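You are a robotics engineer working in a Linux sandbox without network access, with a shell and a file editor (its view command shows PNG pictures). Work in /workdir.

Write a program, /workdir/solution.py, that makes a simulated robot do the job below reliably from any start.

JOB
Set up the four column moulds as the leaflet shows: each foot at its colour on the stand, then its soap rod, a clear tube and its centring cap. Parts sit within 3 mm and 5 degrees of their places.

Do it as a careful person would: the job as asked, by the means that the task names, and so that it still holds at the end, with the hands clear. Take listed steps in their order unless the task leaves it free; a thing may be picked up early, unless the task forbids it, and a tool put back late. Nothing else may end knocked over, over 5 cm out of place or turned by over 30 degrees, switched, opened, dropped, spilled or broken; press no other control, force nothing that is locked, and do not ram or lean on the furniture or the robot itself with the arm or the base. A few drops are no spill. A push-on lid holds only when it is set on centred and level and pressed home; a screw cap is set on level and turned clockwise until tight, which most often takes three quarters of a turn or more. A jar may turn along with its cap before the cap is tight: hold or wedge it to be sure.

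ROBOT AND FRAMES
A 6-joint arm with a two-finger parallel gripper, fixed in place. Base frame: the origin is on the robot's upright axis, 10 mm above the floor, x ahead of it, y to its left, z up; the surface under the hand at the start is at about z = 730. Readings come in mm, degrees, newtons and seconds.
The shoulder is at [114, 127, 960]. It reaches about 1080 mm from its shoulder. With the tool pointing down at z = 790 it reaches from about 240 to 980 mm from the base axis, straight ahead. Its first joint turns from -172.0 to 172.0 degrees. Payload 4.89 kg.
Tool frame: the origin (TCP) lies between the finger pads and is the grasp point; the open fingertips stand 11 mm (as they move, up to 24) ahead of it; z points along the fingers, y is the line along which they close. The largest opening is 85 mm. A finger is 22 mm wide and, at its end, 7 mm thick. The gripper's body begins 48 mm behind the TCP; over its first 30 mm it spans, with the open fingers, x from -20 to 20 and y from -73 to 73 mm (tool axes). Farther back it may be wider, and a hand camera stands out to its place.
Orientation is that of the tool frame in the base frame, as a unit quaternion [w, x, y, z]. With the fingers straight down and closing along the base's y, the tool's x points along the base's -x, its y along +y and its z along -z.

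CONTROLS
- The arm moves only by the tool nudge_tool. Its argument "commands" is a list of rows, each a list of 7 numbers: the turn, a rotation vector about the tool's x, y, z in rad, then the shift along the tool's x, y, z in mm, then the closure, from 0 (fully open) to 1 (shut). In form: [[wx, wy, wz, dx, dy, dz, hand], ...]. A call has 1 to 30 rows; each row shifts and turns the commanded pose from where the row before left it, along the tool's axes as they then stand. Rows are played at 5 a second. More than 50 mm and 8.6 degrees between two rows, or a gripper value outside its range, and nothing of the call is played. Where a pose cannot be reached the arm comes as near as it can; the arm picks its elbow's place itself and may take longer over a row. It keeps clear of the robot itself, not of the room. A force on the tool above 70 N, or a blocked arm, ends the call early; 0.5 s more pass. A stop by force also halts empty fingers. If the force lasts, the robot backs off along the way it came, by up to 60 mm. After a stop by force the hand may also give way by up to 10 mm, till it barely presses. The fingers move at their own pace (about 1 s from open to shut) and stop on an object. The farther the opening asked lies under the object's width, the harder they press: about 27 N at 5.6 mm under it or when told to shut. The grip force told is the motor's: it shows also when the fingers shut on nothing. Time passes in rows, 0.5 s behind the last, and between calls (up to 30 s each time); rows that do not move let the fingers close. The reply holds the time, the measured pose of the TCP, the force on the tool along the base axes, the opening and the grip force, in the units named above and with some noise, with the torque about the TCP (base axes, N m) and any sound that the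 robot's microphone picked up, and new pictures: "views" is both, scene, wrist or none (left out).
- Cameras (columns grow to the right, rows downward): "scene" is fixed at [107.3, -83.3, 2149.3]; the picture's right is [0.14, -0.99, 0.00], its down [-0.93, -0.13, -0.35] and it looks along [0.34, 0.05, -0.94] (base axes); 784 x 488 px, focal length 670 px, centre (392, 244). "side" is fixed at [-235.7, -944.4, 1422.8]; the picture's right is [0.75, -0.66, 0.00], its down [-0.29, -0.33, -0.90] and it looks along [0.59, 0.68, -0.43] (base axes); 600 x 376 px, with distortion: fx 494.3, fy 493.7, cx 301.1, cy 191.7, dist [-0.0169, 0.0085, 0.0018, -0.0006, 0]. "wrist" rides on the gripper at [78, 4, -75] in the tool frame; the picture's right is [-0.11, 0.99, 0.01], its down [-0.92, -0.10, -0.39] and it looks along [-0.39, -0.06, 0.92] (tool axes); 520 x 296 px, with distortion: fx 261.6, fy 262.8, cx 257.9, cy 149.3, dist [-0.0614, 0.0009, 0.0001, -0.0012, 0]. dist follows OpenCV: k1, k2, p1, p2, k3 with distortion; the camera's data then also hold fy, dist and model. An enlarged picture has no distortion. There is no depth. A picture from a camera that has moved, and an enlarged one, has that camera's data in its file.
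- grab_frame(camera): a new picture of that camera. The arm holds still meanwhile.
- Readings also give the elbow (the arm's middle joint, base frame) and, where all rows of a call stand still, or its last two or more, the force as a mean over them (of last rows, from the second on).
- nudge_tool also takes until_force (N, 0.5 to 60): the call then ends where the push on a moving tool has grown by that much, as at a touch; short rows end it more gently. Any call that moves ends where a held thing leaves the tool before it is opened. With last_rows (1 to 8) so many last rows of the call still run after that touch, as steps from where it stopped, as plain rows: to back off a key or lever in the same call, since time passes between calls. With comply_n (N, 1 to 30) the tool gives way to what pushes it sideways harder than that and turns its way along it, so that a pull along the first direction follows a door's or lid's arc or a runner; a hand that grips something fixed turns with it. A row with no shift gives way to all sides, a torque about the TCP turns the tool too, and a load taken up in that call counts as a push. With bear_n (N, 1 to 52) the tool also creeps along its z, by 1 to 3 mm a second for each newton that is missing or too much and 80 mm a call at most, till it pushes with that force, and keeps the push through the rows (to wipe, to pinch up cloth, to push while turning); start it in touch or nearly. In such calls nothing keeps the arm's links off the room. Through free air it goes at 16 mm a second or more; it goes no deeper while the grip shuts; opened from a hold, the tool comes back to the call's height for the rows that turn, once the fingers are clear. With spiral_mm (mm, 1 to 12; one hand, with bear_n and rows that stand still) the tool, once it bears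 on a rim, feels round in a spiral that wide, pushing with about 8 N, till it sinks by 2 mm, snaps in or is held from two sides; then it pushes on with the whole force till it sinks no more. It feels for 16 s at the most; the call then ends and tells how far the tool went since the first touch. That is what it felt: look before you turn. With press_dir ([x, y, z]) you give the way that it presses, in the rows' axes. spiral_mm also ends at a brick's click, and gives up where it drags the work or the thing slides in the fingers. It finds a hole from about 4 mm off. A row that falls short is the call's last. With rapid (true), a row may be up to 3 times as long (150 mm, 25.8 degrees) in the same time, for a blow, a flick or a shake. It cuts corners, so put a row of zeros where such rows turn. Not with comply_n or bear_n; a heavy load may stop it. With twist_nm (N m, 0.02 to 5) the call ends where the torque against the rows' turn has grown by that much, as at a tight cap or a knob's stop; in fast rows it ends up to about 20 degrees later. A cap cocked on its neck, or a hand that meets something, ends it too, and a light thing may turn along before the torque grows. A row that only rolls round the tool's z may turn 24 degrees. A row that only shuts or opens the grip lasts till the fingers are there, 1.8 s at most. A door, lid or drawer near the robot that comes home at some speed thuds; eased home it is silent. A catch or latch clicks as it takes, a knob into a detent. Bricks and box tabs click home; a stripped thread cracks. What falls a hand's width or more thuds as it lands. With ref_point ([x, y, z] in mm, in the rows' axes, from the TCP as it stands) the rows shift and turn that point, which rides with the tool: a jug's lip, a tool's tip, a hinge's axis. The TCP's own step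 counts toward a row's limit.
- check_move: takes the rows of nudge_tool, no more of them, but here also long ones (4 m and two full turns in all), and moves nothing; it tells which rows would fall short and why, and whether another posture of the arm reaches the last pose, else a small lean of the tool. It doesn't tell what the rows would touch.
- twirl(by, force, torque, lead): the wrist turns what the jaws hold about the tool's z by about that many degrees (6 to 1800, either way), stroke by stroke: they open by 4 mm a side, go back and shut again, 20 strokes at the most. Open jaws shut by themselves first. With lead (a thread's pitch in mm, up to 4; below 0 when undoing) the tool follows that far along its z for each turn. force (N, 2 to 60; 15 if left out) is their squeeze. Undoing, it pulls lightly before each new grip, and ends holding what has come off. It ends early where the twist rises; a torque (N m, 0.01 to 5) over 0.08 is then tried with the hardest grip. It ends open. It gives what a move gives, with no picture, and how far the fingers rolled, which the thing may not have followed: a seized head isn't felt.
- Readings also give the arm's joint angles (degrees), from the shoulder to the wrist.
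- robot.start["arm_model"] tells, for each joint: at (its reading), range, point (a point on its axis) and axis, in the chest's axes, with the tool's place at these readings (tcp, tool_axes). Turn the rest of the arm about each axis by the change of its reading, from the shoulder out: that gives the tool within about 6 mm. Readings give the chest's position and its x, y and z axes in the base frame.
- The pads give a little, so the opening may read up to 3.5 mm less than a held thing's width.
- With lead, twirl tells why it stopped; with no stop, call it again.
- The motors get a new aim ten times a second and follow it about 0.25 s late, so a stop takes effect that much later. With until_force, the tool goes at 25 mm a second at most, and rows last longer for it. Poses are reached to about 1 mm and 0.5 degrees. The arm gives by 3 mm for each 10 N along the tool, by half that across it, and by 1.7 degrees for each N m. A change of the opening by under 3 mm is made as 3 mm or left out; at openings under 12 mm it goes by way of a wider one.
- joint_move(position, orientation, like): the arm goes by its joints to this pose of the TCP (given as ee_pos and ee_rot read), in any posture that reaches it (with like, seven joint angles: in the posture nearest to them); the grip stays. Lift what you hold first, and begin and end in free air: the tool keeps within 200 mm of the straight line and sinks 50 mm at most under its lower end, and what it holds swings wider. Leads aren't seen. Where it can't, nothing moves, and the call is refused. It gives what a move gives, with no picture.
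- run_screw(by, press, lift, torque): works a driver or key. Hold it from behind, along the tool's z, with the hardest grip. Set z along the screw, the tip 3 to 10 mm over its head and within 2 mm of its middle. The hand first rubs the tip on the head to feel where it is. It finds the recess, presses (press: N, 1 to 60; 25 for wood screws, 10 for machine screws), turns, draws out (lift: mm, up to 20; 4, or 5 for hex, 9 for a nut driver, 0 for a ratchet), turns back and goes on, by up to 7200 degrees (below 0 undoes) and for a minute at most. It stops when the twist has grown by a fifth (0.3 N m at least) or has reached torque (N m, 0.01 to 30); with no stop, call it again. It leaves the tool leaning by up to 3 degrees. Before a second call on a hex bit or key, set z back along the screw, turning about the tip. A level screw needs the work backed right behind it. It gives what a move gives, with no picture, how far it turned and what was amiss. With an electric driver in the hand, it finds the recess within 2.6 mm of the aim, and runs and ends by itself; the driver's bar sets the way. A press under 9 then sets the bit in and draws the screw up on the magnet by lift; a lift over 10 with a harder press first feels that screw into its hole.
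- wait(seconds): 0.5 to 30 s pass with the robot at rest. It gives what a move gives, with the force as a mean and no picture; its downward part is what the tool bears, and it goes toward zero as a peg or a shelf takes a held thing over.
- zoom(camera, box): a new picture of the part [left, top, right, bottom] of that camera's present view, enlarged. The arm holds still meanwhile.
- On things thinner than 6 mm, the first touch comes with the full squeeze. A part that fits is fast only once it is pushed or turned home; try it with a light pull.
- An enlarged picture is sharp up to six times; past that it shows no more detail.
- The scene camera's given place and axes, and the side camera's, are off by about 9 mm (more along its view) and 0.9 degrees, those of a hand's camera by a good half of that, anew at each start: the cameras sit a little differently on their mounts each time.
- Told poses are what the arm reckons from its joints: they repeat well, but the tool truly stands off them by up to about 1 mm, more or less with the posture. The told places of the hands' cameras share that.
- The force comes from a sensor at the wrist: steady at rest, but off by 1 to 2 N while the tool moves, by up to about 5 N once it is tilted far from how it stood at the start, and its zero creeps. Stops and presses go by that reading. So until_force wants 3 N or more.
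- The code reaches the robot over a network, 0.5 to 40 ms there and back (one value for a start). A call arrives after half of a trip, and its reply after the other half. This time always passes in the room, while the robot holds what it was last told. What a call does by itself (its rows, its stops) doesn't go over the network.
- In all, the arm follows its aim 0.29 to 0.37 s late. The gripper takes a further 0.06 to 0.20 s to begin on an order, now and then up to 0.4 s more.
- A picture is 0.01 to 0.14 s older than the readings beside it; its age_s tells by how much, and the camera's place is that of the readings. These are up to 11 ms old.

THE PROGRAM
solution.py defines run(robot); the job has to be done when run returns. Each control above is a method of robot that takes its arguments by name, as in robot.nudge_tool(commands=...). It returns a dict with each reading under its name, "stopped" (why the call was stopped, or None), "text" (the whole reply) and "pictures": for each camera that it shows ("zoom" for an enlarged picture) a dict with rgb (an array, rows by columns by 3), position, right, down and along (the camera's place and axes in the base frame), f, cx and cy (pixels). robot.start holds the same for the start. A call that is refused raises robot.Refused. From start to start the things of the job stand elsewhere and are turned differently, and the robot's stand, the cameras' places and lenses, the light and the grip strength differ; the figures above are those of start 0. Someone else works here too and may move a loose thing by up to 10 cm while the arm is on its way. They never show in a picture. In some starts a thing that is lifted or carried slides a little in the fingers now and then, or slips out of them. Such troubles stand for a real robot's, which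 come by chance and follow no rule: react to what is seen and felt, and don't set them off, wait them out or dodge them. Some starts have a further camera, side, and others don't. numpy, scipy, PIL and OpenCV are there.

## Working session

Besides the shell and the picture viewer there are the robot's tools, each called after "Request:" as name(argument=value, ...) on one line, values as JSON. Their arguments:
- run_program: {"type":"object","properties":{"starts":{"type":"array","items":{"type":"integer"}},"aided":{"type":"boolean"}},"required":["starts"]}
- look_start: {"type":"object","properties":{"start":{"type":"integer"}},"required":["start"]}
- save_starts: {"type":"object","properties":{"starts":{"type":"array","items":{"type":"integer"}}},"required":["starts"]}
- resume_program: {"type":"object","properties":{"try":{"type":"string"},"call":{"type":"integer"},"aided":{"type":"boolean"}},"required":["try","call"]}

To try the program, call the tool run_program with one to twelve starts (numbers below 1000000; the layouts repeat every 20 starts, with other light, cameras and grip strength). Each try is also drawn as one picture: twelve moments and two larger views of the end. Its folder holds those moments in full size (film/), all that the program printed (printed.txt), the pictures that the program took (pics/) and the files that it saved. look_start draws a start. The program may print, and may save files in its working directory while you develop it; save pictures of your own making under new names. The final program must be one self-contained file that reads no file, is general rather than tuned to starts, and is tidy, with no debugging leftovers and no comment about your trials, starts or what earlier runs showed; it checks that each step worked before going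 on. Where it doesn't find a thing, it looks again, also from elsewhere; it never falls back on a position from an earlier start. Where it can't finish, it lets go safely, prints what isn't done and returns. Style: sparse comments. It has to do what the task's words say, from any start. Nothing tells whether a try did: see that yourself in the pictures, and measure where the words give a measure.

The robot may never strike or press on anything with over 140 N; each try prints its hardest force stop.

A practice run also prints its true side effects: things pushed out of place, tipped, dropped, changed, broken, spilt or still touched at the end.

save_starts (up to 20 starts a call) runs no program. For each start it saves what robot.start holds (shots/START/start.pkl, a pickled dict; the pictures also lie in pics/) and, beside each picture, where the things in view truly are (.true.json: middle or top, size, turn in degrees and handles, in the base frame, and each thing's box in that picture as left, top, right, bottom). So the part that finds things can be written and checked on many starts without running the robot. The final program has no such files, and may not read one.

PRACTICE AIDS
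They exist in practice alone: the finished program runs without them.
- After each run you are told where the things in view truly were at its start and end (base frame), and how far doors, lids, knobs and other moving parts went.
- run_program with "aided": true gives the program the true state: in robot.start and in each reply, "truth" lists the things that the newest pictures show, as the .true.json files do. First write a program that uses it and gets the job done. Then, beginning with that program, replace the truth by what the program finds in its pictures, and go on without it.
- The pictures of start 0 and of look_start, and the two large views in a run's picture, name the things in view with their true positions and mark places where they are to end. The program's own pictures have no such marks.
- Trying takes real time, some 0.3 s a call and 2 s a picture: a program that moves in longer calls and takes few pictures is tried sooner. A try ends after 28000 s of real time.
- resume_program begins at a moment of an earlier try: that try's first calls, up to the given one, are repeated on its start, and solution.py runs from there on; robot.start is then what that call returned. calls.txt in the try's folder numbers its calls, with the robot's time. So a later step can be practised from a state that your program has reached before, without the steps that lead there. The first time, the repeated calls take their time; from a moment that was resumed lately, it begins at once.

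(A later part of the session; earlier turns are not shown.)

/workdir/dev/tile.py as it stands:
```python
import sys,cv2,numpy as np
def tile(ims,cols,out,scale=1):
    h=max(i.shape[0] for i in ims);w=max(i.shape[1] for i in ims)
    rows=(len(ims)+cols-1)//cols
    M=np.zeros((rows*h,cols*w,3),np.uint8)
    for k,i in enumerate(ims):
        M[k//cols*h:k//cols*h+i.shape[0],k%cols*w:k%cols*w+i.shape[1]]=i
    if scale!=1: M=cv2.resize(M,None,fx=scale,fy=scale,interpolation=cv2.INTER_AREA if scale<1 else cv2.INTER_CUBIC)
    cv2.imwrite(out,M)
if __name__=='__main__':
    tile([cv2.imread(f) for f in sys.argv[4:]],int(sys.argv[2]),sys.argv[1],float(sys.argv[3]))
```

```bash
cd /workdir && ls dev runs && wc -l dev/p*.py && cat dev/build.sh dev/ed.py dev/sh.py dev/lib.py
```

```text
dev:
bak011
base0.py
build.sh
cal0.py
cal8.pkl
d8.pkl
e1.py
e2.py
e3.py
e8.pkl
ed.py
fit8.pkl
hand0.py
lib.py
o1.txt
o2.txt
p1_geom.py
p2_vision.py
p3_find.py
p4_arm.py
p5_eyes.py
p6_job.py
p9_debug.py
rect0.py
sh.py
sv
t1.py
t10.py
t11.py
t12.py
t2.py
t20.py
t21.py
t22.py
t23.py
t24.py
t25.py
t26.py
t3.py
t4.py
t5.py
t6.py
t7.py
t8.py
t9.py
tile.py
tubefits.pkl
tuberows.pkl

runs:
002_start8
003_start8
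004_start8
005_start8
006_start10
006_start16
006_start18
006_start2
006_start3
006_start4
006_start7
006_start8
007_start8
008_start8
009_start2
009_start8
010_start10
010_start13
010_start16
010_start18
011_start0
011_start1
011_start3
011_start4
011_start5
011_start6
012_start11
012_start12
012_start14
012_start15
012_start7
012_start9
  230 dev/p1_geom.py
  277 dev/p2_vision.py
  167 dev/p3_find.py
  242 dev/p4_arm.py
  322 dev/p5_eyes.py
  312 dev/p6_job.py
   51 dev/p9_debug.py
 1601 total
#!/bin/bash
# build.sh final | build.sh ['extra python line']
cd /workdir/dev
if [ "$1" = final ]; then cat p[1-8]_*.py | grep -v '#D$' > ../solution.py; else cat p[1-9]_*.py > ../solution.py; echo "$1" >> ../solution.py; fi
python3 -c "import ast;ast.parse(open('/workdir/solution.py').read())"; wc -l ../solution.py
def ed(f,*pairs):
    f='/workdir/dev/'+f; s=open(f).read()
    for a,b in zip(pairs[::2],pairs[1::2]):
        assert s.count(a)==1,(s.count(a),a); s=s.replace(a,b)
    open(f,'w').write(s)

def cut(f,a,b,new):
    f='/workdir/dev/'+f; s=open(f).read(); i=s.index(a); j=s.index(b,i) if b else len(s); open(f,'w').write(s[:i]+new+s[j:])
import sys,pickle,cv2,glob
from tile import tile
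d=pickle.load(open(sorted(glob.glob(f'/workdir/runs/*{sys.argv[1]}'))[-1]+'/debug.pkl','rb')); N=[]
for a in sys.argv[2:]:
    a=[int(x) for x in a.split('-')]; N+=range(a[0],a[-1]+1)
S=dict(d['shown']); ims=[]
for n in N:
    if n in S: ims.append(cv2.imdecode(S[n],1))
    else:
        im=cv2.imdecode(d['kept'][n]['jpg'],1)[:,:,::-1].copy()
        if len(N)>1 and im.shape[1]>600: im=cv2.resize(im,(520,296),interpolation=cv2.INTER_AREA)
        cv2.putText(im,f'#{n}',(4,18),0,.6,(0,255,255),2); ims.append(im)
tile(ims,min(3,len(ims)),'/workdir/my/a.png')
import sys,glob,pickle,time
sys.path.insert(0,'/workdir/dev')
from tile import tile
for _f in sorted(glob.glob('/workdir/dev/p[1-8]_*.py')): exec(compile(open(_f).read(),_f,'exec'))
np.set_printoptions(suppress=True,precision=2,linewidth=170)
def draw(view,items,k=2,crop=None,gain=1):
    im=cv2.resize(np.ascontiguousarray(view.rgb[:,:,::-1]),None,fx=k,fy=k,interpolation=cv2.INTER_CUBIC)
    if gain!=1: im=np.clip((im-np.median(im,axis=(0,1)))*gain+110,0,255).astype(np.uint8)
    for th,pose in items:
        P,u,n,L=view.edges_of(th,pose)
        if not len(P): continue
        w=Matches(view,th,pose,.25).weights(np.zeros(13)).max(1)
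        for p,s in zip((u+.5)*k-.5,w): cv2.circle(im,tuple((p*16).astype(int).tolist()),12,(255,255,255) if s>.4 else (255,0,255),-1,cv2.LINE_AA,4)
    if crop:
        c=((view.project(items[0][0].middle(items[0][1]))+.5)*k); im=cv2.getRectSubPix(im,crop,(float(round(c[0])+.5),float(round(c[1])+.5)))
    return im
def fmt(th,T): return f'{th.middle(T).round(1)} yaw {yaw_of(T):.1f} tilt {tilt_of(T):.1f}'
def make(name):
    c=name.split()[0]
    if 'stand' in name: return Thing('stand',None,stand_shape())
    if 'tube' in name: return Thing('tube',None,tube_shape())
    k=name.split()[-1]; return Thing(k,c,globals()[k+'_shape'](c))
def log(*a): pass
def load(run):
    d=pickle.load(open(sorted(glob.glob(f'/workdir/runs/*{run}'))[-1]+'/debug.pkl','rb')); d['C']={}
    for k,(e,w) in d['cams'].items(): c=d['C'][k]=Camera(); c.error,c.white=e,w
    return d
_TH=[]
def things(d,n=None):
    if not _TH: _TH.extend([make('stand')]+[make(f'{c} {k}') for k in ('foot','rod','cap') for c in COLOURS]+[Thing('tube',None,s) for s in [tube_shape()]*4])
    for i,t in enumerate(_TH): t.scale=d['scale']; t.pose=None if n is None else d['kept'][n]['poses'][i]
    return _TH
def view_of(d,n,screens=()):
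    k=d['kept'][n]; r,dn,al,p=k['told'][:3].T; cx,cy=k['centre']+.5
    v=View(dict(rgb=cv2.imdecode(k['jpg'],1),f=k['f'],cx=cx,cy=cy,right=r,down=dn,along=al,position=p),d['C'][k['camera']],([Hand(k['tool'],k['width'],k['width'])] if k['camera']=='wrist' else [])+list(screens))
    v.tool=v.told@inverse(d['mount']); return v
```

```bash
cd /workdir/dev && cat p1_geom.py p2_vision.py
```

```text
"""Sets up the four column moulds: all feet, then the rods, the tubes and the caps.

Lengths are in mm, angles in degrees, poses are 4x4 matrices in the base frame.
"""
import itertools
from functools import cached_property

import cv2
import numpy as np
from scipy import ndimage
from scipy.spatial import KDTree
from scipy.spatial.transform import Rotation

COLOURS = ('yellow', 'red', 'purple', 'green')
STEPS = ('foot', 'rod', 'tube', 'cap')
UP = np.array([0., 0., 1.])


# ---------------------------------------------------------------- poses

def unit(v):
    return v / np.maximum(np.linalg.norm(v, axis=-1, keepdims=True), 1e-9)


def wrap(angle, period=360.):
    return (angle + period / 2) % period - period / 2


def frame(axes, origin):
    T = np.eye(4)
    T[:3, :3], T[:3, 3] = axes, origin
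    return T


def shift(x=0., y=0., z=0.):
    return frame(np.eye(3), (x, y, z))


def turn(x=0., y=0., z=0.):
    return frame(cv2.Rodrigues(np.radians([x, y, z], dtype=float))[0], 0)


def inverse(T):
    return frame(T[:3, :3].T, -T[:3, 3] @ T[:3, :3])


def apply(T, points):
    return np.asarray(points) @ T[:3, :3].T + T[:3, 3]


def turn_of(T):
    return Rotation.from_matrix(T[:3, :3]).as_rotvec(degrees=True)


def yaw_of(T):
    return np.degrees(np.arctan2(T[1, 0] - T[0, 1], T[0, 0] + T[1, 1]))


def heading(way):
    return np.degrees(np.arctan2(way[1], way[0]))


def tilt_of(T):
    return np.degrees(np.arccos(np.clip(T[2, 2], -1, 1)))


def distance(a, b):
    return np.linalg.norm(np.subtract(a, b), axis=-1)


def ray_box(starts, rays, low, high):
    """The stretch of each ray that lies inside an axis-parallel box."""
    rays = np.where(abs(rays) < 1e-9, 1e-9, rays)
    a, b = (low - starts) / rays, (high - starts) / rays
    return np.minimum(a, b).max(1), np.maximum(a, b).min(1)


# ---------------------------------------------------------------- the kit, at scale 1

def polygon(radii, count, start=0.):
    a = np.radians(start + np.arange(count) * 360 / count)
    return np.resize(radii, count)[:, None] * np.c_[np.cos(a), np.sin(a)]


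def mirrored(half):
    half = np.array(half, float)
    return np.vstack([half, half[-2:0:-1] * (-1, 1)])


def rectangle(width, depth):
    return np.array([(-1, -1), (1, -1), (1, 1), (-1, 1)]) * (width / 2, depth / 2)


def circle(radius):
    return polygon(radius, 48)


SECTION = {
    'yellow': polygon((14., 8.3), 10, 90),
    'red': mirrored([(0, -12), (9.2, -2.5), (13, 4.5), (11.3, 10), (5.5, 11.2), (0, 7)]),
    'purple': polygon(12.5, 6),
    'green': mirrored([(0, -14), (6.3, -7.5), (8.1, 0), (6.3, 7.5), (0, 14)]),
}
SYMMETRY = {'yellow': 5, 'red': 1, 'purple': 6, 'green': 2}
KEYED_SQUARE = np.array([(-27., -27), (13, -27), (27, -13), (27, 27), (-27, 27)])
POCKETS = [np.array([78. * k - 117, 8.]) for k in range(4)]
LABEL_Y = -37.
STAND_TOP = 21.
RACK_TOP = 35.
SEAT_HEIGHT = {'foot': 13., 'rod': 33., 'tube': 33., 'cap': 113.}


class Wall:
    """An outline swept along (offset, z) steps: upward for a solid, downward for a hole.

    first and last tell whether the flat faces at its two ends look up (1) or down (-1).
    """

    def __init__(self, outline, profile, first, last):
        self.profile = np.array(profile, float)
        along = unit(np.roll(outline, -1, 0) - outline)
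        outward = np.c_[along[:, 1], -along[:, 0]]
        before = np.roll(outward, 1, 0)
        self.outline = outline
        self.mitre = (outward + before) / (1 + (outward * before).sum(1))[:, None]
        self.rings = [np.insert(outline + d * self.mitre, 2, z, 1) for d, z in self.profile]
        slopes = [(0, first)] + [unit(np.array([dz, -dr])) for dr, dz in np.diff(self.profile, axis=0)]
        self.normals = [np.insert(outward * r, 2, z, 1) for r, z in slopes + [(0, last)]]

    def edges(self):
        for ring, below, above in zip(self.rings, self.normals, self.normals[1:]):
            yield from zip(ring, np.roll(ring, -1, 0), below, above)
        for ring, following, normals in zip(self.rings, self.rings[1:], self.normals[1:]):
            yield from zip(ring, following, normals, np.roll(normals, 1, 0))

    def cut(self, z):
        profile = self.profile[self.profile[:, 1].argsort()]
        if profile[0, 1] < z <= profile[-1, 1]:
            return self.outline + np.interp(z, profile[:, 1], profile[:, 0]) * self.mitre


class Shape:
    """Points along a part's edges, and its solid as voxels to tell what is hidden."""
    VOXEL = .5

    def __init__(self, walls, spacing=2., clear=False):
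        samples = []
        for a, b, left, right in itertools.chain(*(wall.edges() for wall in walls)):
            n = max(1, round(distance(a, b) / spacing))
            samples += [(*(a + (b - a) * (i + .5) / n), *((b - a) / n), *left, *right) for i in range(n)]
        self.points, self.tangents, self.left, self.right = np.split(np.array(samples), 4, 1)
        self.sharp = (self.left * self.right).sum(1) < .93
        self.walls, self.clear = walls, clear
        corners = np.vstack([ring for wall in walls for ring in wall.rings])
        self.low, self.high = corners.min(0), corners.max(0)
        self.middle = np.array([0, 0, self.high[2] / 2])
        self.radius = distance(corners, self.middle).max()

    @cached_property
    def solid(self):
        nx, ny, nz = ((self.high - self.low) / self.VOXEL).astype(int) + 2
        solid = np.zeros((nz, ny, nx), np.uint8)
        for k, layer in enumerate(solid):
            for wall in self.walls:
                outline = wall.cut((k + .5) * self.VOXEL)
                if outline is not None:
                    cells = ((outline - self.low[:2]) / self.VOXEL - .5) * 16
                    filled = int(wall.profile[-1, 1] > wall.profile[0, 1])
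                    cv2.fillPoly(layer, [cells.round().astype(np.int32)], filled, shift=4)
        return ndimage.minimum_filter(solid, 3, mode='constant') > 0

    @cached_property
    def body(self):
        cells = np.argwhere(self.solid)[:, ::-1]
        return self.low + (np.random.default_rng(0).choice(cells, 80) + .5) * self.VOXEL

    def hides(self, points, eye):
        rays = unit(eye - points)
        enter, leave = ray_box(points, rays, self.low, self.high)
        enter = np.maximum(enter, 1.)
        hidden = leave > enter
        reach = np.linspace(enter[hidden], leave[hidden], 40, axis=1)[..., None]
        cells = ((points[hidden, None] + reach * rays[hidden, None] - self.low) / self.VOXEL).astype(int)
        hidden[hidden] = self.solid[cells[..., 2], cells[..., 1], cells[..., 0]].any(1)
        return hidden

    def seen_from(self, eye):
        """Indices of the points on creases and outlines that the eye sees."""
        rays = eye - self.points
        left, right = (self.left * rays).sum(1) > 0, (self.right * rays).sum(1) > 0
        index = np.flatnonzero((left != right) | (self.sharp & (left | self.clear)))
        return index if self.clear else index[~self.hides(self.points[index], eye)]


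def block(outline, height, bevel):
    return Wall(outline, [(-bevel, 0), (0, bevel), (0, height - bevel), (-bevel, height)], -1, 1)


def stand_shape():
    walls = [block(rectangle(331, 104.4), STAND_TOP, 1.2)]
    for pocket in POCKETS:
        walls.append(Wall(KEYED_SQUARE + pocket, [(2.1, 21), (.6, 19.5), (.6, 13)], 1, 1))
        walls.append(Wall(rectangle(40, 16) + (pocket[0], LABEL_Y), [(0, 21.2)], -1, 1))
    return Shape(walls, 4.)


def foot_shape(colour):
    return Shape([block(KEYED_SQUARE, 20, 1.2),
                  Wall(circle(22), [(0, 20), (0, 32.5), (-1.5, 34)], 1, 1),
                  Wall(SECTION[colour], [(1.8, 34), (.6, 32.8), (.6, 20)], 1, 1)])


def rod_shape(colour):
    return Shape([block(SECTION[colour], 108, 1.2)])


def tube_shape():
    return Shape([Wall(circle(25.6), [(0, 0), (0, 90)], -1, 1),
                  Wall(circle(22.6), [(0, 90), (0, 0)], 1, -1)], clear=True)


def cap_shape(colour):
    spokes = max(2, SYMMETRY[colour])
    spoke = rectangle(5, 9.5) + (0, 22.25)
    return Shape([Wall(circle(29), [(0, 0), (0, 16)], -1, 1),
                  Wall(circle(26.1), [(1.2, 16), (0, 14.8), (0, 1.2), (1.2, 0)], 1, -1),
                  Wall(circle(18), [(0, 10), (0, 15.8)], -1, 1),
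                  Wall(SECTION[colour], [(1.7, 15.8), (.6, 14.9), (.6, 11), (1.7, 10)], 1, -1)]
                 + [Wall(spoke @ turn(z=360 * k / spokes)[:2, :2], [(0, 10.2), (0, 15.7)], -1, 1)
                    for k in range(spokes)])


class Thing:
    """A part of the kit and what is known of its place."""

    def __init__(self, kind, colour, shape):
        self.kind, self.colour, self.shape = kind, colour, shape
        self.scale = .96
        self.pose = self.last_place = self.column = None

    def __str__(self):
        return f'{self.colour} {self.kind}' if self.colour else self.kind

    def lose(self):
        self.last_place, self.pose = self.middle(), None

    def points(self, pose, local):
        return apply(pose, np.multiply(local, self.scale))

    def middle(self, pose=None):
        return self.points(self.pose if pose is None else pose, self.shape.middle)

    def posed(self, attitude, middle):
        return frame(attitude[:3, :3], middle - attitude[:3, :3] @ self.shape.middle * self.scale)

    def outline(self, pose=None):
        return self.points(self.pose if pose is None else pose, self.shape.points[::3])

    @property
    def period(self):
        """The smallest turn about its axis after which it looks the same."""
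        return {'foot': 360, 'tube': 15}.get(self.kind) or 360 // SYMMETRY[self.colour]

    def rolls(self, step):
        return [turn(z=a) for a in np.linspace(0, self.period, -(-self.period // step), endpoint=False)]

    def flipped(self, pose):
        return self.posed(pose @ turn(y=180), self.middle(pose))

    def toppled(self):
        """The attitudes in which it rests when it is not upright."""
        sides = [turn(x=90) @ roll for roll in self.rolls(90 if self.kind == 'foot' else 36)]
        flipped = [turn(y=180) @ roll for roll in self.rolls(15) if self.kind in ('foot', 'cap')]
        return flipped + [turn(z=yaw) @ side for side in sides
                          for yaw in range(0, 360 if flipped else 180, 15 if flipped else 9)]

    def all_round(self):
        """Attitudes spread over all the ways in which it can lean."""
        count, end, step = (200, 0, 36) if self.kind in ('rod', 'tube') else (130, -1, 24)
        rolls = self.rolls(step)
        return [turn(z=137.5 * k) @ turn(y=tilt) @ roll
                for k, tilt in enumerate(np.degrees(np.arccos(np.linspace(1, end, count)))) for roll in rolls]

    def hides(self, points, eye):
        if self.pose is None or self.shape.clear:
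            return np.zeros(len(points), bool)
        back = inverse(self.pose)
        return self.shape.hides(apply(back, points) / self.scale, apply(back, eye) / self.scale)


# ---------------------------------------------------------------- pictures

class Camera:
    """What has been learnt about a camera: the error of its told pose and its white."""

    def __init__(self):
        self.error = np.eye(4)
        self.white = np.ones(3)


class View:
    """An undistorted picture; screens are the things that may block the sight."""

    def __init__(self, picture, camera, screens=()):
        self.rgb, self.camera, self.screens = np.asarray(picture['rgb']), camera, screens
        self.f = picture['f']
        self.centre = np.array([picture['cx'], picture['cy']]) - .5
        self.size = np.array(self.rgb.shape[1::-1])
        axes = Rotation.from_matrix(np.c_[picture['right'], picture['down'], picture['along']])
        self.told = frame(axes.as_matrix(), picture['position'])

    @property
    def pose(self):
        return self.told @ self.camera.error

    def project(self, points):
        q = apply(inverse(self.pose), points)
        return self.centre + self.f * q[..., :2] / np.maximum(q[..., 2:], 1)

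    def on_plane(self, pixels, z):
        pose = self.pose
        rays = np.insert((pixels - self.centre) / self.f, 2, 1, -1) @ pose[:3, :3].T
        return pose[:3, 3] + rays * (z - pose[2, 3]) / rays[..., 2:]

    def shows(self, pixels, border=3):
        return ((pixels > border) & (pixels < self.size - 1 - border)).all(-1)

    @cached_property
    def channels(self):
        """Brightness and two colour differences, each in units of its noise."""
        mix = np.float32([[.3, .59, .11], [.5, -.42, -.08], [-.17, -.33, .5]])
        image = cv2.GaussianBlur(self.rgb.astype(np.float32) @ mix.T, (0, 0), .9)
        grain = abs(image[2::3, 2::3] - image[:-2:3, 2::3] - image[2::3, :-2:3] + image[:-2:3, :-2:3])
        noise = np.median(grain[grain[..., 0] > 0], axis=0)
        return image / np.hypot(noise, np.float32([.3, .15, .15]))

    @cached_property
    def tints(self):
        """Logarithms of red over green, of blue over green and of green."""
        light = np.log(cv2.GaussianBlur(self.rgb.astype(np.float32), (0, 0), 1) / np.float32(self.camera.white) + 3)
        red, green, blue = cv2.split(light)
        return red - green, blue - green, green

    @cached_property
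    def masks(self):
        red, blue, _ = self.tints
        return {'yellow': (red > 0) & (blue < -.62),
                'red': (red > .45) & (blue > -.35) & (blue < .6 * red),
                'purple': (red > .1) & (blue > .17) & (blue > .6 * red),
                'green': (red < -.18) & (blue < -.22)}

    @cached_property
    def edge_maps(self):
        """For eight directions, how plainly an edge crosses that direction near each pixel."""
        dx, dy = (cv2.Sobel(self.channels, -1, k, 1 - k, scale=.25) for k in (1, 0))
        xx, xy, yy = (cv2.GaussianBlur(product.sum(2), (0, 0), .8) for product in (dx * dx, dx * dy, dy * dy))
        maps = []
        for c, s in np.float32(polygon(1, 16)[:8]):
            across = c * c * xx + 2 * c * s * xy + s * s * yy
            strength = across / (across + 6 * (xx + yy - across) + 16 + .1 * cv2.dilate(across, np.ones((7, 7))))
            maps.append(cv2.GaussianBlur(cv2.dilate(strength, np.ones((3, 3))), (0, 0), .8))
        return np.array(maps)

    def reduced(self, f):
        k = min(1., f / self.f)
        right, down, along, position = self.told[:3].T
        cx, cy = (self.centre + .5) * k
        return View(dict(rgb=cv2.resize(self.rgb, None, fx=k, fy=k, interpolation=cv2.INTER_AREA), f=self.f * k,
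                         cx=cx, cy=cy, right=right, down=down, along=along, position=position),
                    self.camera, self.screens)

    def sees(self, thing, points):
        seen = self.shows(self.project(points))
        for screen in self.screens:
            if screen is not thing:
                seen[seen] = ~screen.hides(points[seen], self.pose[:3, 3])
        return seen

    def colour_probes(self, thing, pose):
        """Pixels on a thing, and pairs of pixels just inside and just outside its outline."""
        points = thing.points(pose, thing.shape.body)
        hull = cv2.convexHull(np.float32(self.project(thing.outline(pose))))[:, 0]
        sides = np.roll(hull, -1, 0) - hull
        ends = np.linalg.norm(sides, axis=1).cumsum()
        marks = np.linspace(0, ends[-1], 32, endpoint=False)
        side = ends.searchsorted(marks)
        rim = (hull + sides)[side] - unit(sides[side]) * (ends[side] - marks)[:, None]
        outward = unit(sides[side, ::-1] * (1, -1)) * 4 * self.f / distance(pose[:3, 3], self.pose[:3, 3])
        shown = self.shows(rim + outward)
        return self.project(points[self.sees(thing, points)]), (rim - outward)[shown], (rim + outward)[shown]

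    def edges_of(self, thing, pose):
        """A thing's visible edge points, with their pixels, normals and lengths in the picture."""
        eye = self.pose[:3, 3]
        index = thing.shape.seen_from(apply(inverse(pose), eye) / thing.scale)
        points = thing.points(pose, thing.shape.points[index])
        pixels = self.project(points)
        along = self.project(points + thing.shape.tangents[index] @ pose[:3, :3].T) - pixels
        length = np.linalg.norm(along, axis=1) * distance(points, eye) / self.f
        keep = self.sees(thing, points) & (length > .15)
        return points[keep], pixels[keep], unit(along[keep, ::-1] * (-1, 1)), length[keep]

    def edges_across(self, pixels, normals, reach):
        """Offsets and strengths (0 to 1) of the picture's edges along each normal."""
        steps = np.arange(-reach - 2, reach + 3, dtype=np.float32)
        line = pixels[:, None] + steps[:, None] * normals[:, None]
        aside = normals[:, None, ::-1] * (-2, 2)
        a, b, c = (cv2.remap(self.channels, (line + k * aside).astype(np.float32), None,
                             cv2.INTER_LINEAR, borderMode=cv2.BORDER_REPLICATE) for k in (-1, 0, 1))
        profile = (a + b + c) / 3
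        slope = np.linalg.norm(profile[:, 2:] - profile[:, :-2], axis=2)
        askew = np.linalg.norm((a - c)[:, 2:-2], axis=2) / 2
        before, here, after = slope[:, :-2], slope[:, 1:-1], slope[:, 2:]
        peak = (here >= before) & (here > after)
        offsets = steps[2:-2] + peak * (after - before) / (2 * np.maximum(2 * here - before - after, 1e-6))
        nearby = ndimage.maximum_filter1d(here, 9, axis=1)
        return offsets, peak * here ** 2 / (here ** 2 + 9 + (2.5 * askew) ** 2 + (.2 * nearby) ** 2)


def mosaic(whole, tiles):
    """Joins enlarged pictures of one view, each at the brightness that the whole picture has there."""
    f = tiles[0]['f']
    corners = np.array([np.add((-t['cx'], -t['cy']), k * np.array(t['rgb'].shape[1::-1])) * f / t['f']
                        for t in tiles for k in (0, 1)])
    centre, size = -corners.min(0), tuple(np.ptp(corners, axis=0).astype(int))

    def spread(picture, image, border=cv2.BORDER_REPLICATE):
        k = f / picture['f']
        origin = centre - .5 - k * (np.array([picture['cx'], picture['cy']]) - .5)
        return cv2.warpAffine(image, np.c_[k * np.eye(2), origin], size, borderMode=border)

    coarse = spread(whole, np.asarray(whole['rgb']))
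    total, weights = coarse * np.float32(.01), np.full(coarse.shape[:2], .01, np.float32)
    for tile in tiles:
        ramps = [np.minimum(np.arange(n), np.arange(n)[::-1]).clip(0, 25) for n in tile['rgb'].shape[:2]]
        weight = spread(tile, np.outer(*ramps).astype(np.float32), cv2.BORDER_CONSTANT)
        x, y, w, h = cv2.boundingRect((weight > 0).astype(np.uint8))
        box = np.s_[y:y + h, x:x + w]
        image = spread(tile, np.asarray(tile['rgb']))[box]
        gain = np.median((coarse[box][::4, ::4] + 1.) / (image[::4, ::4] + 1.), axis=(0, 1))
        total[box] += image * gain * weight[box][..., None]
        weights += weight
    rgb = (total / weights[..., None] + .5).clip(0, 255).astype(np.uint8)
    return dict(tiles[0], rgb=rgb, cx=centre[0], cy=centre[1])


# ---------------------------------------------------------------- fitting shapes to pictures

FREE = (10, 10, 10, 10, 10, 20)
LEVEL = (10, 10, 10, 0, 0, 10)
SLIDING = (10, 10, .3, 0, 0, 10)


class Matches:
    """The picture's edges near a thing's edge points, and how those points move with the unknowns."""

    def __init__(self, view, thing, pose, width):
        points, pixels, normals, self.length = view.edges_of(thing, pose)
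        camera = view.pose
        q = apply(inverse(camera), points)
        local = np.c_[normals, -(normals * q[:, :2]).sum(1) / q[:, 2]]
        world = local @ camera[:3, :3].T
        lever = points - thing.middle(pose)
        self.jacobian = np.c_[world, np.radians(np.cross(lever, world)), (lever * world).sum(1) / 100,
                              -local, -np.radians(np.cross(q, local))]
        pixel = q[:, 2:] / view.f
        self.sectors = unit(pixels - view.project(thing.middle(pose))) @ polygon(1, 8).T > .7
        self.width = np.maximum(width, .7 * pixel)
        self.offsets = self.strengths = np.zeros((0, 1))
        if len(points):
            offsets, self.strengths = view.edges_across(pixels, normals, int(2.5 * width / pixel.mean()) + 3)
            self.offsets = offsets * pixel

    def weights(self, step):
        miss = self.offsets - (self.jacobian @ step)[:, None]
        return self.strengths * np.exp(-.5 * (miss / self.width) ** 2)

    def equations(self, step):
        weights = self.weights(step)
        weights *= self.length[:, None] / (weights.sum(1, keepdims=True) + .3) / self.width ** 2 / 10
        return (self.jacobian.T * weights.sum(1)) @ self.jacobian, (weights * self.offsets).sum(1) @ self.jacobian


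def fit(thing, pose, views, freedom=FREE, widths=(2, 1, .5, .25), axes=np.eye(4), scale=0., camera=(0, 0)):
    """Moves a thing's edges onto those in the pictures; gives its pose and the share that match.

    freedom is the expected error of the pose (shift, turn) in the given axes, scale that of the
    thing's size in percent, camera that of the camera's mount. The last two are changed in place.
    """
    spread = np.diag(np.r_[freedom, scale, np.repeat(camera, 3)].astype(float))
    spread[:3], spread[3:6] = axes[:3, :3] @ spread[:3], axes[:3, :3] @ spread[3:6]
    spent = np.zeros(13)
    for width in (*widths, widths[-1]):
        matches = [Matches(view, thing, pose, width) for view in views]
        step = np.zeros(13)
        for _ in range(5):
            matrices, sides = zip(*(m.equations(step) for m in matches))
            change = np.linalg.solve(spread.T @ sum(matrices) @ spread + np.eye(13), sum(sides) @ spread - spent)
            step = spread @ change
        spent += change
        middle = thing.middle(pose) + step[:3]
        thing.scale *= 1 + step[6] / 100
        pose = thing.posed(turn(*step[3:6]) @ pose, middle)
        views[0].camera.error = views[0].camera.error @ shift(*step[7:10]) @ turn(*step[10:])
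    matched = sum(m.weights(step).max(1) * m.length @ m.sectors for m in matches)
    lengths = sum(m.length @ m.sectors for m in matches)
    return pose, (np.sqrt(matched * lengths).sum() / (lengths.sum() + 20)) ** 2
```

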